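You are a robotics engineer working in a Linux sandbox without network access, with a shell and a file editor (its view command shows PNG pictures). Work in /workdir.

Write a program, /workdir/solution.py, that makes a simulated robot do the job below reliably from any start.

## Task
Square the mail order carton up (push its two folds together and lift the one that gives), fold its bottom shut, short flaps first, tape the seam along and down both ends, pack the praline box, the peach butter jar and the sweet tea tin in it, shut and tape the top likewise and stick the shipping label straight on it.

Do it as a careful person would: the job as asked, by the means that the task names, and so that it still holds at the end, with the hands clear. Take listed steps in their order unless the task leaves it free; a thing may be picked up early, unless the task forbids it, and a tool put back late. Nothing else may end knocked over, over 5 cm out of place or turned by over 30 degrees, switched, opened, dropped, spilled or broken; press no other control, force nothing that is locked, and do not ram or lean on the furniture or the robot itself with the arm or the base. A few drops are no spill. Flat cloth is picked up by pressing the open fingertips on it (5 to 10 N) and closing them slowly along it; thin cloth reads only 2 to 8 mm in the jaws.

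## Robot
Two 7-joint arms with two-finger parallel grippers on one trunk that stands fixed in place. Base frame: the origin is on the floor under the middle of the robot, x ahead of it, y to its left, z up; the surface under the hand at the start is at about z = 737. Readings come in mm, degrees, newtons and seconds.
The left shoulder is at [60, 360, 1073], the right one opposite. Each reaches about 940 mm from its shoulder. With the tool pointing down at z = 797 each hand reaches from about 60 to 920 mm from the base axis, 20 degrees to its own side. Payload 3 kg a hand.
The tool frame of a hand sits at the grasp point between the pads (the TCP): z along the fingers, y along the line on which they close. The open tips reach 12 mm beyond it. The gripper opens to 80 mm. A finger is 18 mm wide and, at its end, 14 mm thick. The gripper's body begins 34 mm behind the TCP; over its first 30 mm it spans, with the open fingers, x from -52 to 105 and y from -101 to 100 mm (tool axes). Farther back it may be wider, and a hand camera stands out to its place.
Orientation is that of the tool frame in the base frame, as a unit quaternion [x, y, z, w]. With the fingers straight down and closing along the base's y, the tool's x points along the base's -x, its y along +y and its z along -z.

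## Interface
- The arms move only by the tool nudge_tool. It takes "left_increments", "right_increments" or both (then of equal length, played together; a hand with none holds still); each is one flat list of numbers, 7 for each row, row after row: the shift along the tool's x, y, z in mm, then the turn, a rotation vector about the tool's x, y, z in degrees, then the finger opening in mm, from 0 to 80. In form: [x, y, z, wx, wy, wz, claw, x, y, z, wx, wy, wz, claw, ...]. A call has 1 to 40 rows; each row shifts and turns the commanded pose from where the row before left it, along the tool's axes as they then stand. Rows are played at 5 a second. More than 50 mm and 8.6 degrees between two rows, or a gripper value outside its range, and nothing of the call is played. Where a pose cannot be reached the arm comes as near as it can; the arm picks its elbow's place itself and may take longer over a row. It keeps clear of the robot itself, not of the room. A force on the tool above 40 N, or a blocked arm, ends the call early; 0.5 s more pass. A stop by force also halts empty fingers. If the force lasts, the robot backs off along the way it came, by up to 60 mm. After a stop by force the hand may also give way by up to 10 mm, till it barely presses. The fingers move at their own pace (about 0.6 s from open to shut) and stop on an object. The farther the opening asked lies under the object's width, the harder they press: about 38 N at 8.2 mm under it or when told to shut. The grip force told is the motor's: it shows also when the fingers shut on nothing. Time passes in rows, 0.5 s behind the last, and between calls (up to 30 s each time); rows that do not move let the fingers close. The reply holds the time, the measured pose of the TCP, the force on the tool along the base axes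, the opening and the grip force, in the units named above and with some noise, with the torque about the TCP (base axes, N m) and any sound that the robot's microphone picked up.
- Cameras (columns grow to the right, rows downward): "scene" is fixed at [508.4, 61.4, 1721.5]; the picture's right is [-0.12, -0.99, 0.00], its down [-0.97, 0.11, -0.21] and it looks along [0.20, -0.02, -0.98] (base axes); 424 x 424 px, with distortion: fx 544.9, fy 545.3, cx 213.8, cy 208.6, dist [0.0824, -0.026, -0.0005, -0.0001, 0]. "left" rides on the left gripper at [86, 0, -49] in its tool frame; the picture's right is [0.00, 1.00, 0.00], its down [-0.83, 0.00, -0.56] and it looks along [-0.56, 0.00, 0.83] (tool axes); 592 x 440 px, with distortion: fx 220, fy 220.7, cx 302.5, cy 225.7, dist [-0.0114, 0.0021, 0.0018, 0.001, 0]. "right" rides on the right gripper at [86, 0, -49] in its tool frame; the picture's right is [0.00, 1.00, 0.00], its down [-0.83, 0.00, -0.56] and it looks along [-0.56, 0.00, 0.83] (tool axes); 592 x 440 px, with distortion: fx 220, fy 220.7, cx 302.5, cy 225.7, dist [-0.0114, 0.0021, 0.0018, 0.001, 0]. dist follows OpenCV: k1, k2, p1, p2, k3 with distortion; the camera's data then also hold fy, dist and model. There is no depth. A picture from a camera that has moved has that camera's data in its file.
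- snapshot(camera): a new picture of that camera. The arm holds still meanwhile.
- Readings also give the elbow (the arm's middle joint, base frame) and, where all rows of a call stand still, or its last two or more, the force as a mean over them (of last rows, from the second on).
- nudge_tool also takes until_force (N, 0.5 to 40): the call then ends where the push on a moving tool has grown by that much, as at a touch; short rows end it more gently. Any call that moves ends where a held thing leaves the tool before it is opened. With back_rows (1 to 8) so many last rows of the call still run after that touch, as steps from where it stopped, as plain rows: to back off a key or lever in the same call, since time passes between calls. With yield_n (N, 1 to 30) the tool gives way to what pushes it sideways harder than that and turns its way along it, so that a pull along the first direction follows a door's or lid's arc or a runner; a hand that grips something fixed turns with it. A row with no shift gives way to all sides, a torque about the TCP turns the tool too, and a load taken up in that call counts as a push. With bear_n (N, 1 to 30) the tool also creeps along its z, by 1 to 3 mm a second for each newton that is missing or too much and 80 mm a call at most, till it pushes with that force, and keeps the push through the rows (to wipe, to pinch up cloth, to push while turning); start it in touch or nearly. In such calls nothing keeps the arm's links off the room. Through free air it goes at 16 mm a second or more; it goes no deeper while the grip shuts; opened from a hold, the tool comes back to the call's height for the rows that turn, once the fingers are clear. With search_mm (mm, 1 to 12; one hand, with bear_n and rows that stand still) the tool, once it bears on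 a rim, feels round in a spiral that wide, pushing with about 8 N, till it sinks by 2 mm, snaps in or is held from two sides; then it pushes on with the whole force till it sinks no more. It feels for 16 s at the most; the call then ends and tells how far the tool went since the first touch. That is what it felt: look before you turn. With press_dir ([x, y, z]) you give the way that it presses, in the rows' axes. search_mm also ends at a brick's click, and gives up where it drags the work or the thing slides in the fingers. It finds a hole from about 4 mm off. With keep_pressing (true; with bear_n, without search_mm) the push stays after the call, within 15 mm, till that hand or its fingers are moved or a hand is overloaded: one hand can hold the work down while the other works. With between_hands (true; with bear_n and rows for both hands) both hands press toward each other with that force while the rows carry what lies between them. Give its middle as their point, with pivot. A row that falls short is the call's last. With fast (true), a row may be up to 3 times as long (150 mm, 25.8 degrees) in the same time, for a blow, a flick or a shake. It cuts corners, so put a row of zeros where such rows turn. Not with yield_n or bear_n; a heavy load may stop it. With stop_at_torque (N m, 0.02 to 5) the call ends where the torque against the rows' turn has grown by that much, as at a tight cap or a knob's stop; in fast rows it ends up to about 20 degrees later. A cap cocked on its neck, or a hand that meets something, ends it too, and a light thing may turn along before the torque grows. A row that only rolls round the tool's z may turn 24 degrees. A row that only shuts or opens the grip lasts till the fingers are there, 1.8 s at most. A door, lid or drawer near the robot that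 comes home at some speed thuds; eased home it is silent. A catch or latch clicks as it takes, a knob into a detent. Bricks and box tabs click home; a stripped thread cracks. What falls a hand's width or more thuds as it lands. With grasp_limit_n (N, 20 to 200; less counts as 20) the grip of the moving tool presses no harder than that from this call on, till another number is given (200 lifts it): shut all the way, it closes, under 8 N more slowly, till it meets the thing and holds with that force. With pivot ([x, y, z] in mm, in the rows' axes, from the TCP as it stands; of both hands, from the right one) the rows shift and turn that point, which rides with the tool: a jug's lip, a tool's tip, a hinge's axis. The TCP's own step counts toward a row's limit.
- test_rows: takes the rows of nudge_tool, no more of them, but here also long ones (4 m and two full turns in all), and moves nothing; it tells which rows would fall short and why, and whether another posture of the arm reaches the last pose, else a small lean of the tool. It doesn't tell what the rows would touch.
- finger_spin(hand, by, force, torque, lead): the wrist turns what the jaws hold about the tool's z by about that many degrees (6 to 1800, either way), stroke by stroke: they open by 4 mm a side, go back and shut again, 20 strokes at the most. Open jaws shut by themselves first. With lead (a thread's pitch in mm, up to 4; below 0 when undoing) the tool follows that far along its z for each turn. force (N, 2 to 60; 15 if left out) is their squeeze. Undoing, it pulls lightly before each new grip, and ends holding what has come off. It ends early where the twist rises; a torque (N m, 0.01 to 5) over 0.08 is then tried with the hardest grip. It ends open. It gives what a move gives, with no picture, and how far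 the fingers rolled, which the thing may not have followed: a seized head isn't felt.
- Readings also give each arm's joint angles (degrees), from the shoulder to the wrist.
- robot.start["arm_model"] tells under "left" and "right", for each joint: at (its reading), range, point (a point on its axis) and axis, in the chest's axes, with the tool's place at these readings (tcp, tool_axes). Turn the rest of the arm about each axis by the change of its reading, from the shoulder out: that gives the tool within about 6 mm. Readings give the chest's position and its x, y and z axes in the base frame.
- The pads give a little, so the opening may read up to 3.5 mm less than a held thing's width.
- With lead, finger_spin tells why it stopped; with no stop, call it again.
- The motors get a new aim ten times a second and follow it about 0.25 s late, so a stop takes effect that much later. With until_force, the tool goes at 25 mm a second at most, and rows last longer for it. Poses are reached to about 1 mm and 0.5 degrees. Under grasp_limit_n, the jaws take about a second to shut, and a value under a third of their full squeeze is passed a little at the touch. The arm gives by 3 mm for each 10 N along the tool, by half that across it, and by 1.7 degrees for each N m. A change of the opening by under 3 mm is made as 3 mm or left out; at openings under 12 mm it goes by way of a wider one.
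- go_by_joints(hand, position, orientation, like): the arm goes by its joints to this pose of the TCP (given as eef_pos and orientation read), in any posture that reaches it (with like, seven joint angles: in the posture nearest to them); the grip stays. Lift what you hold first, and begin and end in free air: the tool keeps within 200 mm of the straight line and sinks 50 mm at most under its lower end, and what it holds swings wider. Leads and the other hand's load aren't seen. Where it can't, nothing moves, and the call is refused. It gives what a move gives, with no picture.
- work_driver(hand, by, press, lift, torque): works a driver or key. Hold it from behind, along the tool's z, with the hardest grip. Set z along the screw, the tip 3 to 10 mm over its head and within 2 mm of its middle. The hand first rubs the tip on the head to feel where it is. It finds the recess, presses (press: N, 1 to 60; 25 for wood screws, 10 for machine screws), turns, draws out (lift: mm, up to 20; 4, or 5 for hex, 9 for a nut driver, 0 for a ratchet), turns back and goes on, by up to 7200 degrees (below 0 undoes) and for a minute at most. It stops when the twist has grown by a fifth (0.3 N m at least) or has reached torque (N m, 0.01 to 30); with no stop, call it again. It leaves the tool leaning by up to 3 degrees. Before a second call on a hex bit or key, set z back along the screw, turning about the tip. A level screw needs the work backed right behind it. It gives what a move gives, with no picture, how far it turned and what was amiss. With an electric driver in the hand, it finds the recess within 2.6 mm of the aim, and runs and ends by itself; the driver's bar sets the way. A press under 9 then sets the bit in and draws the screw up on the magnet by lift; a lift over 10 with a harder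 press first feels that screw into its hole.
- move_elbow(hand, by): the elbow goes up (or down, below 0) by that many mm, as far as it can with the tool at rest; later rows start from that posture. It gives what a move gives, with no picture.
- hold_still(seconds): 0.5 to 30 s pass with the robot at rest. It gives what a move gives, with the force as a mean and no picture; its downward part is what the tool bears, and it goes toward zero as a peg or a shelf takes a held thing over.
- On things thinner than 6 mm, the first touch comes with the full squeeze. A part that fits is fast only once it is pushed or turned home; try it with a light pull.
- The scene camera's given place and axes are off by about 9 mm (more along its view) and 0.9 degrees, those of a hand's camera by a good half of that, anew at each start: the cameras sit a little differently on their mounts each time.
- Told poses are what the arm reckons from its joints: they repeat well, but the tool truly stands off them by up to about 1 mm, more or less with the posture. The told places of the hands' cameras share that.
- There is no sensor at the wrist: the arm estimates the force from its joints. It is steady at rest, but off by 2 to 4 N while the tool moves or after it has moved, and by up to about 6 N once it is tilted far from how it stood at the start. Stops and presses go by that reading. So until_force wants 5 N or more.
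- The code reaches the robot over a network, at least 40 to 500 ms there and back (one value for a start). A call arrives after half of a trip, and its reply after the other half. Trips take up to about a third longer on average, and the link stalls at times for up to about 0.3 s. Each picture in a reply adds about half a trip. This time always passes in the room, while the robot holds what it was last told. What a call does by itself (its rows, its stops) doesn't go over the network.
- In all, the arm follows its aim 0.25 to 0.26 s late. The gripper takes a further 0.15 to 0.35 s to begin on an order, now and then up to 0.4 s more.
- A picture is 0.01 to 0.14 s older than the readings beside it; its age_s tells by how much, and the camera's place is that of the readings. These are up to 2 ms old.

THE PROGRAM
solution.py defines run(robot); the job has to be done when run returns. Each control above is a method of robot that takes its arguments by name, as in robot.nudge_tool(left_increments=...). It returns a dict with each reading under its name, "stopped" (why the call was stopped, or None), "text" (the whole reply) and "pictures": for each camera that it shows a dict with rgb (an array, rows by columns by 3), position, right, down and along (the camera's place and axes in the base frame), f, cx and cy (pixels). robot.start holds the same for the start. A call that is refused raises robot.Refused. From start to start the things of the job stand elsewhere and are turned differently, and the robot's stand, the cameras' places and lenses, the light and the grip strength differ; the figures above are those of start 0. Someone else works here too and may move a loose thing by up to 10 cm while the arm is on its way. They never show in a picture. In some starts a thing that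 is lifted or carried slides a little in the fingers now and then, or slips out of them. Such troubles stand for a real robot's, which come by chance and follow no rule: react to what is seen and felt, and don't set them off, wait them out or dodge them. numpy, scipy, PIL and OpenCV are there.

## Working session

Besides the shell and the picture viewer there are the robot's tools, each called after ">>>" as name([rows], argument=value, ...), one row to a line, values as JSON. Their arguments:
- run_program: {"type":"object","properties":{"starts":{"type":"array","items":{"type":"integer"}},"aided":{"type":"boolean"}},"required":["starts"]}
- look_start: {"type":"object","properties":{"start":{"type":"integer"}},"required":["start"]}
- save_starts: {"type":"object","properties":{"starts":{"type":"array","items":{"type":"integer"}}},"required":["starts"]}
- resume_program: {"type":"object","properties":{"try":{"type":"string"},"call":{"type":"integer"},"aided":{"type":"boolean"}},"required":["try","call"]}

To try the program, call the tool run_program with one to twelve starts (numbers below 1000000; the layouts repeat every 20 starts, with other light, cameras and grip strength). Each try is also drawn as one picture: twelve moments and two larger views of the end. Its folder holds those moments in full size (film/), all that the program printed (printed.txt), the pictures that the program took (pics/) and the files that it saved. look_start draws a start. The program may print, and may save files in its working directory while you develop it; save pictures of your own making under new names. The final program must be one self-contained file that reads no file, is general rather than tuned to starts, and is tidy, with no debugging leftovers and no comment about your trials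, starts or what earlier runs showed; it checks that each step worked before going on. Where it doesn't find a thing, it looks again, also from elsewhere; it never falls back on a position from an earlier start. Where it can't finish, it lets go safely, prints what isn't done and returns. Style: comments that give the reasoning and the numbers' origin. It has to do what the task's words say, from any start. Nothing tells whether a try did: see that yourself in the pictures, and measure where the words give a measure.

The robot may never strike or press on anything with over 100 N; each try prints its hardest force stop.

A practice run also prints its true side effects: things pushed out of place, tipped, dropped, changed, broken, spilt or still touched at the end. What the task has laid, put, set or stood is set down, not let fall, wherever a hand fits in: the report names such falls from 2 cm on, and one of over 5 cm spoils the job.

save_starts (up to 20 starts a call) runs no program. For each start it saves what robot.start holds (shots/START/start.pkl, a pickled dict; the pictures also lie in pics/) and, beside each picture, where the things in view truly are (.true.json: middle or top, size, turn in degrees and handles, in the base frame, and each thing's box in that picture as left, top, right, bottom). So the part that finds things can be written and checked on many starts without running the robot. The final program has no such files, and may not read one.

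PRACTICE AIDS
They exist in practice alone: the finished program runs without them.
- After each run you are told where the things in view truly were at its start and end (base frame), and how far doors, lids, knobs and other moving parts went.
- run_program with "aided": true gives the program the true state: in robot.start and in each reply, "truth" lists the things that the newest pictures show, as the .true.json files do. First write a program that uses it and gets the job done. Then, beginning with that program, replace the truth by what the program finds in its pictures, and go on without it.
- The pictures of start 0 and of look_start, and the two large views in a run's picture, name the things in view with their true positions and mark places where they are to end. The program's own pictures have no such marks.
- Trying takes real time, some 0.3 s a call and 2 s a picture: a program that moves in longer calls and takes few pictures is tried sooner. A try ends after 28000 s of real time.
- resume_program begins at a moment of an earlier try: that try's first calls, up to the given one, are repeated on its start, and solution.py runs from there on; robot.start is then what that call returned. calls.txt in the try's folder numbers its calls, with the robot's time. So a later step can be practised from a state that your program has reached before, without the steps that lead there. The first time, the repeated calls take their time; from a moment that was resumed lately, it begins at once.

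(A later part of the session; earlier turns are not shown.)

```bash
cd /workdir && sed -n 371,705p prog/40_job.py
```

```text
                # The palm goes between the long flaps; the lean lifts the camera over one of them.
                self.crease_short_flap(hand, which, -hand * 28, leaning(self.box.shifted(0, 0, -hand * 8), hand, 25, camera=-1))
                if self.see_box([50 if w == which else a for w, a in self.box.angles.items()]).angles[which] > 35:
                    break
            else:
                raise Trouble(f"the {which} bottom flap does not fold")
        box, other = self.box, -hand

        def pinching(angle, x=-94):
            return Pose(box.flap(other, x).point(angle, 38), axes(box.ex, box.flap(other).along(angle)))

        def on_short_flaps(y, height):
            return tip_at(box(0, hand * y, box.hinge + height), leaning(box.shifted(0, 0, -hand * 5), hand, 19, camera=-1), 80, -1)

        def on_long_flap(which, angle):
            overlap = np.interp(angle, [20, 60, 90], [5, 3, 4])
            # While the second flap still stands, the palm has to lie along it.
            R = axes(-UP, -box.ex) if which == hand else leaning(box.shifted(0, 0, -hand * 18), hand, 0, camera=-1)
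            return tip_at(box.flap(which).point(angle, FLAP, SKIN * sin(angle)) - overlap * UP, R)

        # One hand holds both short flaps down until the other has rolled a long flap over them.
        start = box.angles[other]
        self.move({other: [Pose(box(-180, other * 200, box.hinge + 80), axes(0.7 * box.ex - UP + 0.5 * other * box.ey, UP), 36),
                           pinching(start, -150)],
                   hand: on_short_flaps(-10, 130)})
        self.move({other: pinching(start), hand: on_short_flaps(-10, 60)}, 12)
        if not 1.5 < self.arms.grip(other, 0, grasp_limit_n=30) < 6:
            raise Trouble("the long bottom flap is not in the fingers")
        self.move({hand: on_short_flaps(-10, -3)}, 5)
        self.move({other: [pinching(a) for a in steps(start, 42, 5)]})
        self.move({hand: [on_short_flaps(-5, 15), on_short_flaps(5, 55), on_short_flaps(5, 90).opened(0)]}, 8)
        self.move({other: [pinching(46), pinching(50)]})
        self.move({hand: [on_long_flap(other, 49).raised(45), on_long_flap(other, 49).raised(10)]})
        self.move({hand: on_long_flap(other, 49)}, 3)
        self.arms.grip(other, 12)
        self.move({other: pinching(50, -150)}, 10)
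        self.move({other: pinching(0, -190)})
        for which, start in ((other, 49), (hand, box.angles[hand])):
            if which == hand:
                self.move({hand: on_long_flap(which, start).raised(25)}, 20)
                self.move({hand: on_long_flap(which, start)}, 4)
            self.move({hand: [on_long_flap(which, a) for a in steps(start, 90, 4)]})
            self.arms.wait(3)
            self.move({hand: [on_long_flap(which, a) for a in (80, 70, 60, 50)] + [on_long_flap(which, 48).raised(45)]}, 12)
        self.move({other: Pose(box(-180, other * 200, box.hinge + 110), axes(0.7 * box.ex - UP + 0.5 * other * box.ey, UP), 80),
                   hand: self.arms.aim[hand].raised(60)})
        self.check_folded()

    def check_folded(self):
        angles = self.see_box((80, 80, 46, 46)).angles
        if min(angles[LEFT], angles[RIGHT]) < 28 or min(angles[NEAR], angles[FAR]) < 55:
            raise Trouble("the flaps do not lie in their order")

    def spread_top(self):
        """Bend the long flaps and the near one outward, to let the palm down to the rim."""
        box = self.box

        def long_flaps(angles, lift=0):
            paths = {}
            for hand in BOTH:
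                R = leaning(box, hand, 15)
                paths[hand] = [tip_at(box.flap(hand).from_inside(a, R[:, 2], -2 * FINGER_HALF * R[:, 0]), R, 30, 1).raised(lift) for a in angles]
            return paths

        start = 10 + max(0, box.angles[LEFT], box.angles[RIGHT])
        self.move(long_flaps([start], 60))
        self.move(long_flaps([start]), 20)
        self.move(long_flaps(steps(start, -120, 7)))
        self.arms.wait(3)
        self.move(long_flaps((-90, -70, -50)), 10)
        self.move(long_flaps([-50], 90))
        box = self.see_box((0, 0, -66, -66))

        def near_flap(angle):
            point = box.flap(NEAR, -30).from_inside(angle, -UP, 28 * box.ex) + 14 * box.ex
            return tip_at(point, leaning(box, RIGHT, 15), 0, 1)

        start = box.angles[NEAR] + 12
        self.move({LEFT: [self.on_rim(25).raised(110), self.on_rim(25).raised(18)], RIGHT: [near_flap(start).raised(70), near_flap(start)]}, 25)
        self.press(LEFT, self.on_rim(25), 11)
        self.move({RIGHT: [near_flap(a) for a in steps(start, -105, 6)]})
        self.arms.wait(3)
        self.move({RIGHT: [near_flap(a) for a in (-85, -63, -42)] + [near_flap(-42).raised(90)]})
        self.move({LEFT: self.on_rim(25).raised(130)})
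        angles = self.see_box((-55, 0, -66, -66)).angles
        if max(angles[NEAR], angles[LEFT], angles[RIGHT]) > -35:
            raise Trouble("the top flaps do not stay spread")

    def on_rim(self, x):
        """The left hand on the left wall's rim, to pin the carton while a flap is pushed."""
        return tip_at(self.box(x, 75, self.box.top), leaning(self.box, LEFT, 13), 80, 1)

    def press(self, hand, touching, depth):
        self.move({hand: touching.raised(-depth)}, 3)

    def fold_top(self):
        box = self.see_box()

        def near_flap(angle):
            return box.flap(NEAR, -25).from_outside(angle, leaning(box, RIGHT, 15, np.interp(angle, [0, 90], [20, 0])))

        start = box.angles[NEAR]
        outside = near_flap(start).moved(-35 * box.ex)
        self.move({LEFT: [self.on_rim(42).raised(110), self.on_rim(42).raised(18)], RIGHT: [outside.raised(120), outside]}, 25)
        self.press(LEFT, self.on_rim(42), 10)
        self.move({RIGHT: [near_flap(a) for a in steps(start, 70, 6)]})
        self.move({LEFT: [self.on_rim(42).raised(60), self.on_rim(42).moved(130 * UP + 80 * box.ey)]})
        self.move({RIGHT: [near_flap(a) for a in (80, 90, 100, 108)]})
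        self.arms.wait(3)
        self.move({RIGHT: [near_flap(a) for a in (90, 70, 50, 35)] + [near_flap(35).raised(80)]})
        self.see_box((42, 0, -60, -60))
        hand = self.nearer_hand()
        self.crease_short_flap(hand, FAR, hand * 15, leaning(self.box, hand, 12))
        box = self.see_box((42, 50, -60, -60))

        def long_flap(hand, angle):
            return box.flap(hand, -hand * 55).from_outside(angle, leaning(box, hand, 35))

        on_short_flaps = tip_at(box(-5, -25, box.hinge), leaning(box, RIGHT, 25), 80, 1)
        self.move({RIGHT: [on_short_flaps.raised(130), on_short_flaps.raised(75)], LEFT: self.parked(LEFT)})
        self.move({RIGHT: on_short_flaps.raised(-6)}, 8)
        for hand in BOTH:
            if hand == RIGHT:
                self.move({RIGHT: on_short_flaps.raised(70)}, 20)
            start = box.angles[hand] - 20
            outside = long_flap(hand, start).moved(hand * 35 * box.ey)
            self.move({hand: [outside.raised(80), outside, long_flap(hand, start)]}, 25)
            self.move({hand: [long_flap(hand, a) for a in steps(start, 92, 6)] + [long_flap(hand, 90).raised(-6)]})
        self.arms.wait(3)
        self.move({hand: [long_flap(hand, a) for a in (75, 60, 45, 30)] + [long_flap(hand, 30).raised(80)] for hand in BOTH})
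        self.check_folded()

    # ---------------------------------------------------------------------------------
    # Taping
    # ---------------------------------------------------------------------------------

    def astride_seam(self):
        """The left hand with a finger on each long flap, pitched back to leave room for the gun."""
        box = self.box
        return tip_at(box(-72, 0, box.top), axes(-UP * cos(50) + box.ex * sin(50), UP), 52, -1)

    def hold_shut(self):
        box, holding = self.box, self.astride_seam()
        self.move({LEFT: [Pose(box(-60, 30, box.top + 140), axes(-UP + 0.4 * box.ex - 0.2 * box.ey, box.ey), 52), holding.raised(75)]})
        self.move({LEFT: holding.raised(5)}, 6)
        self.press(LEFT, holding, 8)
        self.see_box((90, 90, 90, 90), [RIGHT])

    def tape(self):
        self.hold_shut()
        box, holding = self.box, self.arms.aim[LEFT]
        for _ in range(4):
            self.take(self.gun, lambda: (RIGHT, GUN_GRIP), 22, 200)
            home = self.gun.place.pose(GUN_GRIP).opened(0)
            try:
                self.move({RIGHT: home.raised(30), LEFT: holding}, 5)
                ready = Pose(box(20, -290, box.top + 110), home.R)
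                self.move({RIGHT: [home.raised(90), ready]}, 20)
                self.lay_tape()
                self.move({RIGHT: [ready, home.raised(90)]}, 40, 6)
                self.move({RIGHT: home.raised(20)}, 16)
                break
            except Slipped:
                self.move({RIGHT: home.raised(300).opened(44), LEFT: holding})
                self.seek(self.gun)
        self.move({RIGHT: home}, 3, until_force=10)
        self.arms.grip(RIGHT, 44)
        self.move({RIGHT: [home.raised(60).opened(44), self.over(home).opened(80)]})
        self.check_tape()

    def check_tape(self):
        box = self.box
        for far in [self.nearer_hand()]:
            self.arms.look({far: [self.watching(far), Pose(box(175, far * 100, box.top + 60), leaning(box, far, 10, 32))], -far: [self.watching(-far), self.watching(-far, 140)]})

    def lay_tape(self):
        box, end = self.box, HALF_LENGTH + SKIN
        roller = (ROLLER - GUN_GRIP.p) @ GUN_GRIP.R

        def gun(x, z, dip):
            nose = box.ex * cos(dip) - UP * sin(dip)
            R = np.column_stack([nose, np.cross(-box.ey, nose), -box.ey]) @ GUN_GRIP.R
            return Pose(box(x, 0, box.top + z) - R @ roller, R)

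        self.move({RIGHT: [gun(end + 20, 60, 60).moved(-150 * box.ey), gun(end - 10, 30, 86)]}, 40, 6)
        self.arms.settle([])
        self.gun_views = [self.arms.picture(hand) for hand in BOTH]
        self.move({RIGHT: [gun(end + 26, 26, 86), gun(end + 24, -50, 86)]}, 10)
        for gap in range(14, -4, -2):
            self.move({RIGHT: gun(end + gap, -50, 86)}, 3)
            if "rip" in self.arms.heard:
                break
        far = end + gap
        self.move({RIGHT: [gun(far - d, z, dip) for z, d, dip in ((-48, 2.5, 86), (-40, 4, 85), (-5, 8, 81))]}, 3)
        self.move({RIGHT: [gun(far + 6, -2, 86), gun(far + 8, 6, 88), gun(end + 8, 14, 90), gun(end - 6, 14, 94), gun(end - 6, 9, 94)]}, 3)
        self.move({RIGHT: gun(17, 8, 94)}, 5)
        beside = tip_at(box(-20, 58, box.top), leaning(box, LEFT, 35), 80, 1)
        held = self.arms.aim[LEFT]
        self.move({LEFT: [held.raised(40), held.moved(70 * UP + 120 * box.ey),
                          Pose(box(-70, 130, box.top + 70), axes(-UP + 0.4 * box.ex - 0.5 * box.ey, box.ey), 80),
                          beside.raised(40), beside.raised(8)]}, 25)
        self.press(LEFT, beside, 9)
        self.move({RIGHT: gun(-98, 8, 94)}, 5)
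        self.move({RIGHT: [gun(-end - 16 * sin(a), 16 * cos(a), 94 - 0.95 * a) for a in steps(0, 90, 15)] + [gun(-end - 18, -15, 6)]}, 10, 4)
        for gap in range(16, 2, -2):
            self.move({RIGHT: gun(-end - gap, -15, 6)}, 3)
            if "rip" in self.arms.heard:
                break
        near = -end - gap
        self.move({RIGHT: [gun(near + 1, -25, 6), gun(near + 1, -45, 6)]}, 4)
        self.move({RIGHT: gun(near - 5, -45, 6)}, 3)
        for dip in (30, 38, 45, 50, 55, 60, 65):
            self.move({RIGHT: gun(near - 3 - max(0, 26 * cos(116 - dip) - 12), -45, dip)}, 40, 2)
            if "snap" in self.arms.heard:
                break
        self.move({RIGHT: gun(-end - 50, -50, dip)}, 4)
        self.move({RIGHT: [gun(-end - 50, 60, dip), gun(-end, 80, dip).moved(-250 * box.ey)], LEFT: beside.raised(120)})

    # ---------------------------------------------------------------------------------
    # Turning the carton over, packing, labelling
    # ---------------------------------------------------------------------------------

    def turn_over(self):
        """Between the fingertips of both hands, in two quarter turns with a rest on its end wall."""
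        box = self.box

        def holding(*poses):
            paths = {hand: [] for hand in BOTH}
            for (x, gap, z, angle), hand in itertools.product(poses, BOTH):
                R = turn(box.ex, hand * 20 * abs(cos(angle))) @ turn(box.ey, angle) @ axes(-hand * box.ey, -UP)
                paths[hand].append(tip_at(box(x, hand * (74.4 + gap), z), R, 40))
            return paths

        self.move({hand: Pose(box(-68, hand * 130, 240), leaning(box, hand, 45), 40) for hand in BOTH})
        self.move(holding((-68, 25, 190, 0), (-68, 12, 156, 0)))
        self.move(holding((-68, -5, 156, 0)), 3)
        self.move(holding(*[(1.15 * a - 68, -5, 194 + min(1.2 * a, 50), a) for a in steps(0, 90, 15)], (35, -5, 183, 90)), 20)
        self.move(holding((35, -5, 172, 90)), 3)
        self.move(holding((35, 6, 172, 90), (-36, 6, 172, 90)), 10)
        self.move(holding((-36, -5, 172, 90)), 3)
        self.move(holding((-36, -5, 203, 90), *[(1.15 * a - 139, -5, 213, a) for a in steps(105, 180, 15)], (68, -5, 101, 180)), 20)
        self.move(holding((68, -5, 89, 180)), 3)
        self.move(holding((68, 10, 89, 180)), 5)
        self.move({hand: [Pose(box(0, hand * 130, 150), axes(-UP - 3 * hand * box.ey, UP), 30),
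                          Pose(box(0, hand * 150, 260), axes(-UP - 0.7 * hand * box.ey, -box.ex))] for hand in BOTH})
        self.box = Carton(box, UPRIGHT)
        self.see_box()

    def packing_pose(self, good, hand):
        box = self.box
        if good is self.praline:
            return Pose(box(36, 0, 72), axes(-UP, -box.ex))
        side = LEFT if good is self.tin else RIGHT
        height = 4 * SKIN + (good.size[2] - 4) * cos(13) + 26 * sin(13)
        return Pose(box(-43, side * 33, height), axes(-UP * cos(13) - box.ex * sin(13), hand * box.ey))

    def pack_good(self, good):
        def choose():
            for hand, grasp in self.good_grasps(good, good.place, True):
                pose = good.place.pose(grasp)
                if self.arms.reaches(hand, [self.over(pose), pose]):
                    return hand, grasp
            raise Trouble(f"the {good.name} is out of reach")

        hand, grasp = self.take(good, choose, 47, 20)
        start, end = good.place.pose(grasp).opened(0), self.packing_pose(good, hand)
        self.move({hand: [start.raised(40), start.raised(200), start.raised(200)._replace(R=leaning(self.box, hand, 0)), end.raised(170)],
                   -hand: self.parked(-hand)}, 25)
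        self.move({hand: end.raised(30)}, 15)
        self.move({hand: end.raised(1)}, 4)
        self.arms.grip(hand, 62)
        self.move({hand: end.raised(40)}, 8)
        self.move({hand: end.raised(170)})
        self.see_box()

    def pack(self):
        for good in self.goods:
            self.pack_good(good)
            self.on_table.remove(good)

    def stick_label(self):
        grasp = Pose(np.array([-46.0, 0.0, 84.0]), axes(heading(0) * cos(35) - UP * sin(35), heading(90)), 40)
        for _ in range(4):
            before = self.label.place
            views = self.arms.look({LEFT: [self.parked(LEFT), viewpoint(LEFT, before(-20, 0, 75), 150, 50, 230)]})
            if not self.spot_thing(self.label, views, before):
                self.seek(self.label)
            elif np.linalg.norm(self.label.place.origin - before.origin) < 8:
                break
        place = self.label.place
        pinch = place.pose(grasp)
        self.move({LEFT: [pinch.moved(80 * UP - 40 * place.ex), pinch.moved(-40 * place.ex)]})
        self.move({LEFT: pinch}, 5)
        self.arms.grip(LEFT, 0)
        peeled = pinch.moved(66 * UP - 88 * place.ex).opened(0)
        self.move({LEFT: peeled}, 4)
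        box = self.box
        R = axes(box.ex * cos(50) - UP * sin(50), box.ey)

        def laying(angle):
            return Pose(box(52 - 78 * cos(angle) - 28 * cos(50), -33, box.top + 78 * sin(angle) + 28 * sin(50)), R)

        self.move({LEFT: [peeled.raised(90), laying(59).raised(27)], RIGHT: self.parked(RIGHT).moved(-80 * box.ey)}, 20)
        self.label_views = self.arms.look({RIGHT: viewpoint(RIGHT, box(20, -33, box.top + 50), 80, 60, 270)}) + [self.arms.picture(LEFT)]
        self.move({LEFT: laying(59)}, 5)
        self.move({LEFT: [laying(a) for a in steps(59, 1, 5)]})
        self.arms.grip(LEFT, 14)
        self.move({LEFT: laying(1).backed(25)}, 3)

        def pressing(x):
            return tip_at(box(x, -33, box.top - 4), leaning(box, LEFT, 0))

        self.move({LEFT: pressing(0).raised(60), RIGHT: self.parked(RIGHT).moved(-80 * box.ey)})
        self.move({LEFT: pressing(39).raised(20)})
        self.move({LEFT: [pressing(x).raised(h) for x in (39, 13, -13, -39) for h in (16, 4, 0, 0, 0, 16)]}, 9)
        self.move({LEFT: pressing(0).raised(100)})
        self.see_box()

    def turn_over_(self):
        pass


STEPS = (("find the things", "survey"),
         ("make room for the carton", "make_room"),
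         ("open the carton", "open_carton"),
         ("square it up", "square_carton"),
         ("stand it up", "stand_carton_up"),
         ("fold its bottom shut", "fold_bottom"),
         ("tape the bottom", "tape"),
         ("turn it over", "turn_over"),
         ("spread the top flaps", "spread_top"),
         ("pack the goods", "pack"),
         ("fold the top shut", "fold_top"),
         ("tape the top", "tape"),
         ("stick the label on", "stick_label"))
```

```bash
cd /workdir && cat prog/30_vision.py prog/35_things.py
```

```text
# ======================================================================================
# Pictures: camera model, self-calibration, and how well a picture supports an outline
# ======================================================================================

MOVED_BY = 112                          # others may move a thing by 100 mm; a little is added


def hull_corners(xs, ys, zs):
    return np.array(list(itertools.product(xs, ys, zs)), float)


class View:
    """One picture of a hand camera, with the hand's own fingers masked out."""

    def __init__(self, picture, hand, tool, mount):
        self.rgb, self.hand, self.tool = np.ascontiguousarray(picture["rgb"], np.uint8), hand, tool
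        self.told_position = np.array(picture["position"], float)
        self.told_axes = np.column_stack([picture[k] for k in ("right", "down", "along")])
        self.focal = np.array([picture["f"], picture.get("fy", picture["f"])])
        self.middle = np.array([picture["cx"], picture["cy"]])
        self.dist = picture.get("dist", np.zeros(5))
        self.set_mount(mount)
        self.prepare()

    def set_mount(self, mount):
        """mount: the camera's true offset from its told pose, a shift and a turn in its axes."""
        self.position = self.told_position + self.told_axes @ mount[:3]
        self.axes = self.told_axes @ Rotation.from_rotvec(mount[3:], degrees=True).as_matrix()

    def pixels(self, points):
        d = (points - self.position) @ self.axes
        depth = np.maximum(d[..., 2], 1e-3)
        x, y = np.clip(d[..., 0] / depth, -2.5, 2.5), np.clip(d[..., 1] / depth, -2.5, 2.5)
        k1, k2, p1, p2, k3 = self.dist
        r = x * x + y * y
        bent = [x * k + 2 * p1 * x * y + p2 * (r + 2 * x * x),
                y * k + p1 * (r + 2 * y * y) + 2 * p2 * x * y]
        return np.stack(bent, -1) * self.focal + self.middle

    def prepare(self):
        """Make the mask of free pixels and the edge fields.

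        An edge field holds the gradient's direction as a doubled angle, with a length that
        saturates at 1. An outline then scores about 1 on a true edge of either polarity,
        however faint, and about 0 on clutter. The wide field serves to search, the narrow
        one to refine."""
        self.free = np.ones(self.rgb.shape[:2], np.float32)
        half = self.tool.opening / 2
        parts = [hull_corners((-22, 22), (-70, 70), (-34, -32))]
        for s in BOTH:
            parts.append(np.vstack([hull_corners((-11, 11), (s * (half - 2), s * (half + 17)), [14]),
                                    hull_corners((-13, 13), (s * (half - 2), s * (half + 29)), [-30])]))
        for part in parts:
            outline = np.int32(self.pixels(self.tool.p + part @ self.tool.R.T))
            cv2.fillConvexPoly(self.free, cv2.convexHull(outline), 0)
        # Card and table differ more in hue than in brightness, so colour counts double.
        lab = cv2.cvtColor(self.rgb.astype(np.float32) / 255, cv2.COLOR_RGB2Lab) * np.float32([1, 2, 2])
        lab = cv2.GaussianBlur(lab, (0, 0), 0.8)
        gx, gy = (cv2.Scharr(lab, -1, i, 1 - i, scale=1 / 32) for i in (1, 0))
        doubled = np.dstack([(gy * gy - gx * gx).sum(2), -(2 * gx * gy).sum(2)]) * self.free[..., None]
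        energy = (gx * gx + gy * gy).sum(2)
        grain = 1.0 + 3 * np.percentile(energy, 25)
        self.wide = cv2.GaussianBlur(doubled / (energy + grain)[..., None], (0, 0), 1.0)
        self.narrow = doubled / (cv2.dilate(energy, np.ones((3, 3))) + grain)[..., None]

    def sample(self, image, points):
        """The image's values where these points show; zero outside the picture."""
        return self.sample_pixels(image, self.pixels(points))

    @staticmethod
    def sample_pixels(image, uv):
        rows = np.float32(uv).reshape(-1, uv.shape[-2], 2)
        return cv2.remap(image, rows, None, cv2.INTER_LINEAR).reshape(uv.shape[:-1] + image.shape[2:])

    def support(self, points, tangents, narrow=False):
        """How much the picture shows an edge along each tangent at each point (-1 to 1)."""
        uv = self.pixels(points)
        du, dv = np.moveaxis(self.pixels(points + tangents) - uv, -1, 0)
        field = self.sample_pixels(self.narrow if narrow else self.wide, uv)
        return (field[..., 0] * (du * du - dv * dv) + field[..., 1] * 2 * du * dv) / (du * du + dv * dv + 1e-9)

    def sees(self, points, blocks=()):
        """Which points lie in the picture, hidden neither by the fingers nor by the blocks."""
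        seen = self.sample(self.free, points) > 0.99
        for solid in blocks:
            seen &= ~solid.hides(points, self.position)
        return seen

    def tint(self, colour):
        """The mask of the pixels that have this colour."""
        hue, saturation, value = cv2.split(cv2.cvtColor(self.rgb.astype(np.float32) / 255, cv2.COLOR_RGB2HSV))
        return np.float32(colour(hue, saturation, value)) * self.free


# Colours by hue (degrees), saturation and value. Table and card lie near hue 33.
def green(h, s, v):
    return (h > 110) & (h < 190) & (s > 0.15)


def red(h, s, v):
    return (abs(wrap(h)) < 14) & (s > 0.3)


def gold(h, s, v):
    return (h > 41) & (h < 70) & (s > 0.4)


def grey(h, s, v):
    return s < 0.2


def wood(h, s, v):
    return (h > 22) & (h < 48) & (s > 0.15) & (v > 0.4)


def table_grid(xs, ys, z):
    x, y = np.meshgrid(xs, ys)
    return np.stack([x, y, np.full_like(x, z)], -1)


def landmarks(view, table_z):
    """SIFT points of the picture laid flat on the table, where level things look the same
    from every side. Gives their rays (camera axes), descriptors, angles and sizes."""
    span = np.arange(-450, 450, 1.25)
    grid = table_grid(700 + span, 0.6 * view.position[1] + span, table_z)
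    flat = cv2.cvtColor(view.sample(view.rgb, grid), cv2.COLOR_RGB2GRAY)
    mask = np.uint8(view.sample(cv2.erode(view.free, np.ones((15, 15)), borderValue=0), grid))
    keys, descriptors = cv2.SIFT_create(contrastThreshold=0.02, enable_precise_upscale=True).detectAndCompute(flat, mask)
    if len(keys) < 2:
        return None
    points = grid[0, 0] + 1.25 * np.array([[*k.pt, 0] for k in keys])
    return (unit((points - view.position) @ view.axes), descriptors,
            np.array([k.angle for k in keys]), np.array([k.size for k in keys]))


def ray_miss(a, b, rays_a, rays_b):
    """By how many pixels paired rays of two views miss each other, and how far out they pass."""
    da, db, base = rays_a @ a.axes.T, rays_b @ b.axes.T, b.position - a.position
    normal = np.cross(da, db)
    square = (normal * normal).sum(1) + 1e-12
    far_a, far_b = ((np.cross(base, d) * normal).sum(1) / square for d in (db, da))
    return a.focal[0] * (normal @ base) / np.sqrt(square) / np.hypot(far_a, far_b), np.minimum(far_a, far_b)


def calibrate(views, table_z):
    """Find how the hand cameras really sit on their mounts (they are off by about 5 mm and
    0.5 degrees): so that the rays to the same landmark meet. Gives the mounts, or None."""
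    spread = np.tile([5, 5, 5, 0.5, 0.5, 0.5], 2)
    marked = [(view, marks) for view in views if (marks := landmarks(view, table_z))]
    pairs = []
    for (a, (rays_a, keys_a, angles_a, sizes)), (b, (rays_b, keys_b, angles_b, _)) in itertools.combinations(marked, 2):
        matches = [(m.queryIdx, m.trainIdx) for m, second in cv2.BFMatcher().knnMatch(keys_a, keys_b, k=2)
                   if m.distance < 0.8 * second.distance]
        i, j = np.array(matches, int).reshape(-1, 2).T
        miss, distance = ray_miss(a, b, rays_a[i], rays_b[j])
        good = (abs(miss) < 12) & (distance > 120) & (abs(wrap(angles_a[i] - angles_b[j])) < 25)
        pairs.append((a, b, rays_a[i[good]], rays_b[j[good]], 1 / np.hypot(1, sizes[i[good]] / 6)))

    def misses(x):
        for view in views:
            view.set_mount(x[:6] if view.hand == LEFT else x[6:])
        return np.concatenate([0.2 * x / spread] + [ray_miss(*pair)[0] * weight for *pair, weight in pairs])

    x = np.zeros(12)
    for pixels in (3, 1, 0.3):
        x = least_squares(misses, x, loss="cauchy", f_scale=pixels, x_scale=spread).x
    agreeing = np.sum(abs(misses(x)) < 0.6)
    for view in views:
        view.prepare()
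    return {LEFT: x[:6], RIGHT: x[6:]} if agreeing > 120 else None


class Figure(namedtuple("Figure", "points tangents blocks")):
    """Points along the edges of a thing, the edges' directions, and the blocks that hide them."""

    def posed(self, origin, R):
        return Figure(origin + self.points @ R.T, self.tangents @ R.T, [b.posed(origin, R) for b in self.blocks])


def figure(lines, blocks=(), spacing=4):
    points, tangents = [], []
    for line in lines:
        for a, b in itertools.pairwise(np.array(line, float)):
            n = max(1, round(np.linalg.norm(b - a) / spacing))
            points += [a + (i + 0.5) / n * (b - a) for i in range(n)]
            tangents += [unit(b - a)] * n
    return Figure(np.array(points), np.array(tangents), list(blocks))


def joined(parts):
    points, tangents, blocks = zip(*parts)
    return Figure(np.vstack(points), np.vstack(tangents), sum(blocks, []))


def rectangle(x0, x1, y0, y1, z):
    return [(x0, y0, z), (x1, y0, z), (x1, y1, z), (x0, y1, z), (x0, y0, z)]


def circle(x, y, z, radius):
    return [(x + radius * cos(a), y + radius * sin(a), z) for a in steps(0, 360, 250 / radius)]


def refine(views, model, start, stride):
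    """Adjust the parameters of model(parameters) -> Figure until its edges lie on those of
    the pictures. Gives the parameters and the edges' mean support."""
    x = np.array(start, float)
    for narrow, scale in ((False, 1.0), (True, 0.4)):
        points, _, blocks = model(x)
        seen = [view.sees(points, blocks) for view in views]
        count = sum(map(np.sum, seen)) + 5

        def cost(parameters):
            p, t, _ = model(parameters)
            return -sum(view.support(p, t, narrow) @ s for view, s in zip(views, seen)) / count

        simplex = np.vstack([x, x + scale * np.diag(stride)])
        fit = minimize(cost, x, method="Nelder-Mead", options=dict(initial_simplex=simplex, xatol=0.05, fatol=1))
        x = fit.x
    return x, -fit.fun


class Shape:
    """The look of a rigid thing that rests on the table, in its own frame.

    outline: polylines of its top, about at one height; whole: the figure with all its edges;
    tints: (colour, points) for points that show in that colour from most sides."""

    def __init__(self, outline, yaws, tints=(), whole=None):
        self.top, self.whole = figure(outline, spacing=2.5), whole or figure(outline)
        self.yaws, self.tints = yaws, tints

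    def search(self, views, table_z, near):
        """Correlate the outline, at every turn, with the pictures' edges laid onto the plane of
        the top (only edges at that height agree between views), and likewise the colours."""
        cell = 2.5
        if near is None:
            xs, ys, allowed = np.arange(440, 1080, cell), np.arange(-780, 700, cell), True
        else:
            span = MOVED_BY + np.linalg.norm(self.top.points[:, :2], axis=1).max()
            xs, ys = (middle + np.arange(-span, span, cell) for middle in near.origin[:2])
            allowed = np.hypot(xs - near.origin[0], ys[:, None] - near.origin[1]) < MOVED_BY

        def mean_over_views(z, read):
            grid = table_grid(xs, ys, table_z + z)
            weights = [view.sample(view.free, grid) * np.minimum(1, (400 / np.linalg.norm(grid - view.position, axis=2)) ** 4)
                       for view in views]
            return np.float32(sum(read(view, grid) * w for view, w in zip(views, weights)) / (sum(weights) + 0.1 * len(views)))

        def correlate(image, points, weights):
            reach = int(abs(points[:, :2]).max() / cell) + 1
            kernel = np.zeros((2 * reach + 1, 2 * reach + 1), np.float32)
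            column, row = np.int32(np.round(points[:, :2] / cell) + reach).T
            np.add.at(kernel, (row, column), weights / len(points))
            return cv2.filter2D(image, -1, kernel, borderType=cv2.BORDER_CONSTANT)

        ways = np.array([heading(a) for a in (0, 45, 90, 135)])[:, None, None]
        along = mean_over_views(np.median(self.top.points[:, 2]), lambda view, grid: view.support(grid, ways))
        tints = [(mean_over_views(points[0][2], lambda view, grid: view.sample(view.tint(colour), grid)), np.array(points))
                 for colour, points in self.tints]
        found = []
        for yaw in self.yaws:
            R = turn(UP, yaw)
            points, (tx, ty, _) = self.top.points @ R.T, R @ self.top.tangents.T
            score = (correlate(along[0] - along[2], points, tx * tx - ty * ty)
                     + correlate(along[1] - along[3], points, 2 * tx * ty)) / 2
            for image, spots in tints:
                score += 0.5 * correlate(image, spots @ R.T, 1 / len(tints))
            row, column = np.unravel_index((score * allowed).argmax(), score.shape)
            found.append((score[row, column], xs[column], ys[row], yaw))
        return max(found)[1:]

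    def find(self, views, table_z, near=None, free_height=False):
        """Where the thing is, on the whole table or near its last place, and how well it matches."""
        def place(x):
            return Place([x[0], x[1], x[3] if free_height else table_z], x[2])

        starts = [self.search(views, table_z, near)] + ([(*near.origin[:2], near.yaw)] if near else [])
        x, support = max((refine(views, lambda x: self.whole.posed(place(x).origin, place(x).R),
                                 [*start, table_z][:3 + free_height], [2, 2, 1.5, 3][:3 + free_height])
                          for start in starts), key=lambda fit: fit[1])
        return place(x), support


# ======================================================================================
# The things of the job (sizes as measured in calibrated pictures)
# ======================================================================================

def patch(x0, x1, y0, y1, z):
    return table_grid(steps(x0, x1, 5), steps(y0, y1, 5), z).reshape(-1, 3)


def standing(length, width, height):
    return block((-length / 2, length / 2), (-width / 2, width / 2), (0, height))


class Thing:
    """Something on the table: how it looks, the room it takes, and where it was last seen."""

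    def __init__(self, name, shape, bodies, least_support):
        self.name, self.shape, self.bodies, self.least_support = name, shape, bodies, least_support
        self.size = 2 * bodies[0].half
        self.place = None

    def solids(self, place=None):
        place = place or self.place
        return [body.posed(place.origin, place.R) for body in self.bodies]


def praline_box():
    body = standing(95, 50, 40)
    shape = Shape([rectangle(-47.5, 47.5, -25, 25, 40)], np.arange(0, 180, 4.5),
                  [(green, patch(-40, 40, -18, 18, 35))], figure(body.edges(), [body]))
    return Thing("praline box", shape, [body], 0.35)


def tea_tin():
    can, lid = standing(47.2, 47.2, 58), block((-24.7, 24.7), (-24.7, 24.7), (58, 65))
    shape = Shape([rectangle(-24.7, 24.7, -24.7, 24.7, 65)], np.arange(0, 90, 4.5),
                  [(red, patch(-20, 20, -20, 20, 15)), (gold, patch(-20, 20, -20, 20, 65))],
                  figure(can.edges() + lid.edges(), [can, lid]))
    return Thing("sweet tea tin", shape, [standing(51, 51, 67)], 0.3)


def butter_jar():
    shape = Shape([circle(0, 0, 65, 21.5)], [0], [(gold, patch(-14, 14, -14, 14, 65))])
    return Thing("peach butter jar", shape, [standing(50, 50, 66)], 0.4)


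def tape_gun():
    """It lies on its side: x runs from the handle over the roll to the roller."""
    shape = Shape([circle(37.3, 9.1, 53.6, 53.8), circle(37.3, 9.1, 53.6, 37.5), circle(142.3, -50.8, 54.8, 11.8),
                   rectangle(-150, -24, -27, -7, 45)], np.arange(-90, 91, 2),
                  [(red, patch(-145, -30, -24, -10, 40)), (red, patch(15, 60, -14, 32, 53))])
    return Thing("tape gun", shape, [block((-17, 91), (-45, 63), (0, 58)), block((-153, -17), (-28, -6), (0, 47)),
                                     block((91, 155), (-63, -20), (0, 58))], 0.4)


def label_on_feeder():
    """x runs along the label, from its free end into the feeder."""
    shape = Shape([rectangle(-52, 52, -34, 34, 75), [(-20, -59, 74), (87, -59, 74), (87, 59, 74), (-20, 59, 74)]],
                  np.arange(-75, 76, 3), [(grey, patch(-45, 45, -28, 28, 75))])
    return Thing("shipping label", shape, [block((-29, 90), (-60, 60), (0, 75)), block((-53, -29), (-34, 34), (66, 76))], 0.4)


# The flat carton: x runs along its folds, away from the robot. The slots between its flaps are
# its clearest marks and count twice.
FLAT_CARTON = Shape([[(-120, 170, 8), (120, 170, 8), (120, 30, 13), (120, -170, 11),
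                      (-120, -170, 11), (-120, 30, 13), (-120, 170, 8)]]
                    + 2 * [[(s * 52, y, 12), (s * 120, y, 12)] for s in BOTH for y in (28, 32)], np.arange(-45, 46))

# The table's front edge: wood behind it, none before it.
TABLE_EDGE = Shape([[(0, -300, 0), (0, 300, 0)]], np.arange(-16, 16.1, 0.8),
                   [(wood, patch(8, 18, -300, 300, 0)), (lambda *hsv: ~wood(*hsv), patch(-25, -15, -300, 300, 0))])


# ======================================================================================
# The opened carton. Standing, its x runs along the seam, away from the robot.
# ======================================================================================

HALF_LENGTH, HALF_WIDTH = 102, 71.7     # from its middle to the middle of the board
SKIN = 1.75                             # half the board's thickness
FLAP = 70
BOTTOM_UP, UPRIGHT = 172, 103           # height of the long flaps' hinges in the two stances
NEAR, FAR = "near", "far"               # the short flaps; the long ones are LEFT and RIGHT
FLAPS = (NEAR, FAR, LEFT, RIGHT)        # their angles: 0 upright, 90 shut, below 0 spread


@functools.cache
def board(half_width, height, hinged):
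    """A panel that stands on its y axis and faces x; a flap shows no edge at its hinge."""
    rim = [(-half_width, 0), (-half_width, height), (half_width, height), (half_width, 0)]
    lines = [[(x, y, z) for y, z in rim + ([] if hinged else rim[:1])] for x in (-SKIN, SKIN)]
    return figure(lines, [block((-SKIN, SKIN), (-half_width, half_width), (0, height))], 7)


def carton_parts(hinge, corner, angles=None):
    """The figures of the four walls and, with angles, of the four upper flaps, about the
    carton's middle. corner is the angle between its walls: 90 when it is square."""
    across = HALF_WIDTH * heading(corner)
    sides = [(s * HALF_LENGTH * heading(0), corner - 90 * s, HALF_WIDTH, hinge - 2 * SKIN) for s in (-1, 1)]
    sides += [(s * across, 90 * s, HALF_LENGTH, hinge) for s in BOTH]
    walls, flaps = [], []
    for i, (middle, facing, half_width, height) in enumerate(sides):
        R = Place(middle, facing).R
        walls.append(board(half_width + SKIN, hinge if angles is None else height, False).posed(middle, R))
        if angles is not None:
            c, s = cos(angles[i]), sin(angles[i])
            flaps.append(board(half_width - 3, FLAP, True).posed(middle + height * UP, R @ [[c, 0, -s], [0, 1, 0], [s, 0, c]]))
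    return walls + flaps


class Flap:
    """Where the fingers have to be to work a flap."""

    def __init__(self, hinge, out):
        self.hinge, self.out = hinge, out

    def along(self, angle):
        return UP * cos(angle) - self.out * sin(angle)

    def face(self, angle):
        return self.out * cos(angle) + UP * sin(angle)

    def point(self, angle, radius, off=0):
        return self.hinge + radius * self.along(angle) + off * self.face(angle)

    def by_edge(self, angle):
        """The point for fingertips that steer the flap by pressing on its free edge. That pins
        the light carton to the table; 5 mm of overlap make about 10 N."""
        return self.point(angle, FLAP - np.interp(angle, [20, 60], [5, 0]), SKIN)

    def from_outside(self, angle, R):
        """The pose of shut fingers that lie against the outer face, 17 mm in from the edge."""
        along, face, fingers = self.along(angle), self.face(angle), (finger_points(0) - TIP * UP) @ R.T
        depth = (fingers @ face)[fingers @ along <= 17].min()
        return tip_at(self.point(angle, FLAP - 17, SKIN - depth), R)

    def from_inside(self, angle, down, behind):
        """The point for a finger's leading edge against the inner face, 14 mm past the flap's
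        edge. down: the finger's direction; behind: from its leading to its trailing edge."""
        edge, inward = self.point(angle, FLAP, -SKIN), -self.face(angle)
        point = edge + 14 * (down if inward @ down > 0 else -self.along(angle))
        return point + inward * max(0, -inward @ (point + behind - edge))


class Carton(Place):
    """The standing carton as last seen."""

    def __init__(self, place, hinge, angles=(0, 0, 0, 0), corner=90):
        super().__init__(place.origin, place.yaw)
        self.hinge, self.corner, self.angles = hinge, corner, dict(zip(FLAPS, angles))
        self.top = hinge + SKIN

    def flap(self, which, aside=0):
        """A flap, to be worked so far aside of its middle (along the carton's x or y)."""
        if which in BOTH:
            return Flap(self(aside, which * HALF_WIDTH, self.hinge), which * self.ey)
        s = 1 if which == FAR else -1
        return Flap(self(s * HALF_LENGTH, aside, self.hinge - 2 * SKIN), s * self.ex)

    def fitted(self, views, reach, leeway):
        """The carton as the views show it, sought up to reach mm and, for its flaps, leeway
        degrees from this one, and the support of that fit. Given the carton's place each flap's
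        angle can be sought by itself, so a plain grid search is affordable."""
        shifts, yaws = steps(-reach, reach, 4), steps(-reach / 3, reach / 3, 2)
        offsets = np.array([(x, y, 0) for x in shifts for y in shifts])
        angles = [self.angles[which] for which in FLAPS]
        parts = carton_parts(self.hinge, self.corner, angles)

        def votes(part, others):
            """The support for a part at every yaw and offset."""
            points, _, blocks = joined([part, *others]).posed(self.origin, self.R)
            total = np.zeros((len(yaws), len(offsets)))
            for view in views:
                seen = np.flatnonzero(view.sees(points[:len(part.points)], blocks))[::2]
                for i, yaw in enumerate(yaws if len(seen) else ()):
                    R = turn(UP, self.yaw + yaw)
                    total[i] += (view.support(self.origin + offsets[:, None] + part.points[seen] @ R.T,
                                              part.tangents[seen] @ R.T) - 0.1).sum(1)
            return total

        swings = steps(-leeway, leeway, 4)
        swung = [carton_parts(self.hinge, self.corner, np.add(angles, swing)) for swing in swings]
        flaps = np.array([[votes(other[i], parts[:i] + parts[i + 1:]) for other in swung] for i in range(4, 8)])
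        total = votes(joined(parts[:4]), parts[4:]) + flaps.max(1).sum(0)
        i, j = np.unravel_index(total.argmax(), total.shape)
        start = [*(self.origin + offsets[j])[:2], self.yaw + yaws[i], self.corner, *(angles + swings[flaps[:, :, i, j].argmax(1)])]

        def place(x):
            return Place([x[0], x[1], self.origin[2]], x[2])

        x, support = refine(views, lambda x: joined(carton_parts(self.hinge, x[3], x[4:])).posed(place(x).origin, place(x).R),
                            start, [2, 2, 1, 2, 3, 3, 3, 3])
        return Carton(place(x), self.hinge, x[4:], x[3]), support


class Tube(Place):
    """The carton lying on a long wall (about the origin), its open ends along x. angle is how
    far its short walls have risen: they lean to the right below 90."""

    def __init__(self, place, angle):
        super().__init__(place.origin, place.yaw)
        self.angle = angle

    def figure(self):
        middle = self(-120.5, -HALF_WIDTH * cos(self.angle), SKIN + HALF_WIDTH * sin(self.angle))
        return joined(carton_parts(241, 180 - self.angle)).posed(middle, np.column_stack([self.ey, UP, self.ex]))

    def fitted(self, views):
        """The tube as the views show it, and the support of that fit."""
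        offsets = np.array([(x, y, 0) for x in steps(-24, 24, 4) for y in steps(-24, 24, 4)])
        found = []
        for yaw, angle in itertools.product(steps(-8, 8, 2), steps(max(6, self.angle - 24), self.angle + 24, 2)):
            points, tangents, blocks = Tube(self.shifted(0, 0, yaw), angle).figure()
            seen = [np.flatnonzero(view.sees(points, blocks))[::2] for view in views]
            votes = sum((view.support(offsets[:, None] + points[s], tangents[s]) - 0.1).sum(1) for view, s in zip(views, seen))
            found.append((votes.max(), *(self.origin + offsets[votes.argmax()])[:2], self.yaw + yaw, angle))

        def tube(x):
            return Tube(Place([x[0], x[1], self.origin[2]], x[2]), x[3])

        x, support = refine(views, lambda x: tube(x).figure(), max(found)[1:], [2, 2, 1, 1.5])
        return tube(x), support
```

```bash
cd /workdir && cat tools/ed.py tools/rep.py tools/dv.py tools/sheet.py; ls runs/054_start3 runs/054_start3/film; tail -5 runs/054_start3/log.txt; tail -22 runs/054_start7/log.txt
```

```text
"""tiny edit helper: sub(file, old, new)"""
import glob
def sub(old,new,n=1):
    hit=[f for f in glob.glob('/workdir/prog/*.py') if old in open(f).read()]
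    assert len(hit)==1,(hit,old[:60]); s=open(hit[0]).read(); assert n==0 or s.count(old)==n,(s.count(old),old[:60]); open(hit[0],'w').write(s.replace(old,new))
def method(name,new,indent=4):
    """replace a whole def (up to the next line with the same or less indentation)"""
    import re
    head='\n'+' '*indent+f'def {name}('
    hit=[f for f in glob.glob('/workdir/prog/[0-9]*.py') if head in open(f).read()]; assert len(hit)==1,(name,hit)
    s=open(hit[0]).read(); assert s.count(head)==1,name; a=s.index(head)+1
    m=re.search(r'\n+(?= {0,%d}[^ \n])|\n*\Z'%indent,s[a:]); open(hit[0],'w').write(s[:a]+new.strip('\n')+s[a+m.start():])
"""rep.py RUN: short report of each start"""
import sys,glob,re,pickle,numpy as np
for d in sorted(glob.glob(f'/workdir/runs/{sys.argv[1]}_*'),key=lambda d:int(d.split('start')[1])):
    L=open(d+'/log.txt').read().splitlines(); print('---',d.split('/')[-1],[l for l in L if l.startswith('== STAGE')][-1][3:])
    for l in L:
        if "'stopped'" in l or 'out of reach' in l or 'CHEAT' in l or l.startswith('!!'): print('  ',re.sub(r' w\d+ b\[.*y-?\d+ ',' ',l).replace('stopped in row','row').replace("'stopped': ",'')[:200])
    e=[l for l in L if l.startswith('==')][-1]; print('  ',e if len(e)<200 else e[:90]+' ... '+e[e.rindex('['):])
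"""offline access to the program's vision"""
import glob,pickle,time,sys,os,json
from PIL import Image
for f in ('10_geometry','20_arms','30_vision','35_things'):
    exec(compile(open(f'/workdir/prog/{f}.py').read(),f'/workdir/prog/{f}.py','exec'))
np.set_printoptions(precision=1,suppress=True,linewidth=200); cv2.setNumThreads(1)
def load49(run):
    S=pickle.load(open(run+'/shots.pkl','rb')); V=[]; T={}
    Ct=np.array([[0,1,0],[-.8267,0,-.5627],[-.5627,0,.8267]]).T
    for (h,n,r,p),f in zip(S,sorted(glob.glob(run+'/pics/*.png'))[3:]):
        p=dict(p,rgb=np.array(Image.open(f).convert('RGB'))); R=np.column_stack([p[k] for k in('right','down','along')])@Ct.T
        V.append(View(p,1 if h=='left' else -1,Pose(p['position']-R@[86,0,-49],R,80),np.zeros(6))); T.update({t['name']:t for t in r['truth']})
    calibrate(V,738)
    return V,T
def draw(view,*models,s=2):
    im=cv2.resize(view.rgb,None,fx=s,fy=s,interpolation=cv2.INTER_CUBIC)
    for m in models:
        seen=view.sees(m[0],m[2])
        for uv,q in zip(view.pixels(m[0])[seen],view.support(m[0],m[1],True)[seen]): cv2.circle(im,tuple(np.int32(np.round((uv+.5)*s-.5))),1,(0,255,0) if q>.3 else (255,0,255),-1)
    return im[::-1,::-1]
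def save(ims,cols,f='/workdir/tmp/a.png'):
    h=max(i.shape[0] for i in ims); w=max(i.shape[1] for i in ims); W=np.zeros((h*((len(ims)+cols-1)//cols),w*cols,3),np.uint8)
    for k,i in enumerate(ims): W[h*(k//cols):h*(k//cols)+i.shape[0],w*(k%cols):w*(k%cols)+i.shape[1]]=i
    Image.fromarray(W).save(f)
class Run:
    def __init__(s,name):
        s.dir=f'/workdir/runs/{name}'; D=pickle.load(open(s.dir+'/dev.pkl','rb')); vars(s).update(D); s.files=sorted(glob.glob(s.dir+'/pics/*.png'))[-len(s.shots):]
    def view(s,i):
        d=s.shots[i]; return View(dict(d['pic'],rgb=np.array(Image.open(s.files[i]).convert('RGB'))),d['hand'],Pose(*d['tool']),s.mounts[d['hand']])
def unpk(d):
    p=object.__new__(globals()[d[0]]); vars(p).update(d[1]); return p
import sys,glob
from PIL import Image,ImageDraw
def sheet(files,out,cols=3,scale=1.0,rot=True,crop=None):
    ims=[]
    for f in files:
        im=Image.open(f).convert('RGB')
        if rot and ('left' in f or 'right' in f): im=im.rotate(180)
        if crop: im=im.crop(crop)
        im=im.resize((int(im.width*scale),int(im.height*scale)),Image.LANCZOS)
        ImageDraw.Draw(im).text((3,3),f.split('/')[-1],fill=(0,255,255)); ims.append(im)
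    w=max(i.width for i in ims);h=max(i.height for i in ims)
    W=Image.new('RGB',(w*min(cols,len(ims)),h*((len(ims)+cols-1)//cols)))
    for i,im in enumerate(ims): W.paste(im,(w*(i%cols),h*(i//cols)))
    W.save(out)
if __name__=='__main__':
    sheet(sys.argv[3:],'tmp/a.png',int(sys.argv[1]),float(sys.argv[2]))
runs/054_start3:
calls.txt
dev.pkl
film
film.png
log.txt
pics
printed.txt
solution.py

runs/054_start3/film:
00_0s.png
01_16s.png
02_59s.png
03_77s.png
04_96s.png
05_139s.png
06_166s.png
07_212s.png
08_255s.png
09_301s.png
10_381s.png
11_430s.png
#195 turn_over:1397 nu t422 l[1,1,0]F[-1,1,1]w40 r[0,1,0]F[-1,0,0]w40 w90 b[90 90 90 90] t[0 ? 1 1] in[671,23,896] y4 
#196 turn_over:1398 nu t424 l[0,0,-1]F[-1,2,2]w40 r[0,0,-1]F[-1,-1,0]w40 w90 b[90 90 90 90] t[0 ? 1 1] in[671,23,896] y4 
#197 turn_over:1399 nu t426 l[2,7,-1]F[-3,17,1]w40 r[3,-8,0]F[-1,-15,0]w40 w90 b[90 90 90 90] t[0 ? 1 1] in[671,24,896] y4 
#198 turn_over:1400 nu t430 l[1,0,23]F[-7,6,14]w38 r[1,-1,23]F[-5,-3,10]w38 w90 b[90 90 90 90] t[? -0 0 0] in[672,25,896] y4 {'stopped': 'stopped in row 18 (left hand): the force on the tool passed its limit at 44 N (the readings are from after the'}
== FAILED Trouble('stopped in row 18 (left hand): the force on the tool passed its limit at 44 N (the readings are from after the stop); the commanded pose is now the measured one') ['turn_over:1400', 'move:242']
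#152 tape:1319 nu t348 l[-2,-2,8]F[0,1,16]w52 r[0,-1,0]F[1,-1,-4]w22 w90 b[90 90 90 90] t[0 ? 1 1] in[637,98,901] y3 
#153 tape:1321 nu t352 l[-2,-2,8]F[1,0,18]w52 r[0,0,0]F[1,0,-4]w22 w90 b[90 90 90 90] t[0 ? 1 1] in[637,98,901] y3 
#154 lay_tape:1348 nu t357 l[-2,-1,8]F[0,1,17]w52 r[1,0,-1]F[1,1,-3]w22 w90 b[90 90 90 90] t[0 ? 1 1] in[637,98,901] y3 
#155 lay_tape:1349 ho t359 l[-2,-2,8]F[-1,1,18]w52 r[0,0,-1]F[1,0,-2]w22 w90 b[90 90 90 90] t[0 ? 1 1] in[637,98,901] y3 
#158 lay_tape:1351 nu t363 l[-2,-2,10]F[0,2,7]w52 r[3,0,15]F[1,0,1]w0 w90 b[90 90 88 88] t[0 1 1 1] in[637,98,901] y3 {'stopped': 'stopped in row 12 (right hand): the held thing left the tool; the commanded pose is now the measured one', 'heard': 'thud'}
#159 tape:1327 nu t368 l[1,-1,8]F[1,0,23]w52 r[1,1,1]F[0,0,0]w44 w90 b[90 90 90 90] t[0 1 1 1] in[636,98,901] y3 
#160 seek:855 nu t369 l[1,-1,8]F[-2,2,23]w52 r[0,0,1]F[2,-2,1]w80 w90 b[90 90 90 90] t[0 1 1 1] in[636,98,901] y3 
#161 seek:855 go t371 l[1,-1,8]F[-2,2,23]w52 r[0,1,-1]F[2,-1,1]w80 w90 b[90 90 90 90] t[0 1 1 1] in[636,98,901] y3 
#162 seek:855 ho t372 l[1,-1,8]F[-2,2,22]w52 r[0,1,-1]F[2,-1,1]w80 w90 b[90 90 90 90] t[0 1 1 1] in[636,98,901] y3 
#164 seek:855 nu t374 l[1,-1,8]F[-1,2,23]w52 r[0,0,1]F[2,0,1]w80 w90 b[90 90 90 90] t[0 1 1 1] in[636,98,901] y3 
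#165 seek:855 ho t376 l[1,-1,8]F[-1,2,23]w52 r[0,0,1]F[1,0,1]w80 w90 b[90 90 90 90] t[0 1 1 1] in[636,98,901] y3 
#167 seek:855 nu t378 l[1,-1,8]F[-1,1,22]w52 r[1,-1,0]F[2,-1,0]w80 w90 b[90 90 90 90] t[0 ? 1 1] in[636,98,901] y3 
#168 seek:855 ho t379 l[1,-1,8]F[-1,2,23]w52 r[0,0,0]F[2,-1,1]w80 w90 b[90 90 90 90] t[0 ? 1 1] in[636,98,901] y3 
  FIT gun [31, 32, 33] [495.4, -169.7, 735.0] -84.2 s0.08  2.6s
#170 seek:855 nu t385 l[1,-1,8]F[-1,2,23]w52 r[0,0,1]F[2,-1,1]w80 w90 b[90 90 90 90] t[0 ? 1 1] in[636,98,901] y3 
#171 seek:855 ho t386 l[1,-1,8]F[-1,2,23]w52 r[0,0,0]F[1,0,1]w80 w90 b[90 90 90 90] t[0 ? 1 1] in[636,98,901] y3 
#173 seek:855 nu t388 l[1,-1,8]F[-1,0,21]w52 r[0,0,1]F[1,-1,0]w80 w90 b[90 90 90 90] t[0 1 1 1] in[636,98,901] y3 
#174 seek:855 ho t390 l[1,-1,8]F[-1,0,22]w52 r[0,1,1]F[1,0,1]w80 w90 b[90 90 90 90] t[0 1 1 1] in[636,98,901] y3 
#176 seek:855 nu t392 l[1,-1,8]F[-2,1,23]w52 r[0,0,0]F[0,0,0]w80 w90 b[90 90 90 90] t[0 1 1 1] in[636,98,901] y3 
#177 seek:855 ho t393 l[1,-1,8]F[-2,2,23]w52 r[0,0,0]F[0,0,1]w80 w90 b[90 90 90 90] t[0 1 1 1] in[636,98,901] y3 
  FIT gun [34, 35, 36] [522.8, -448.4, 735.0] 80.1 s0.06  2.6s
== FAILED Trouble('the tape gun cannot be found') ['tape:1328', 'seek:858']
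```

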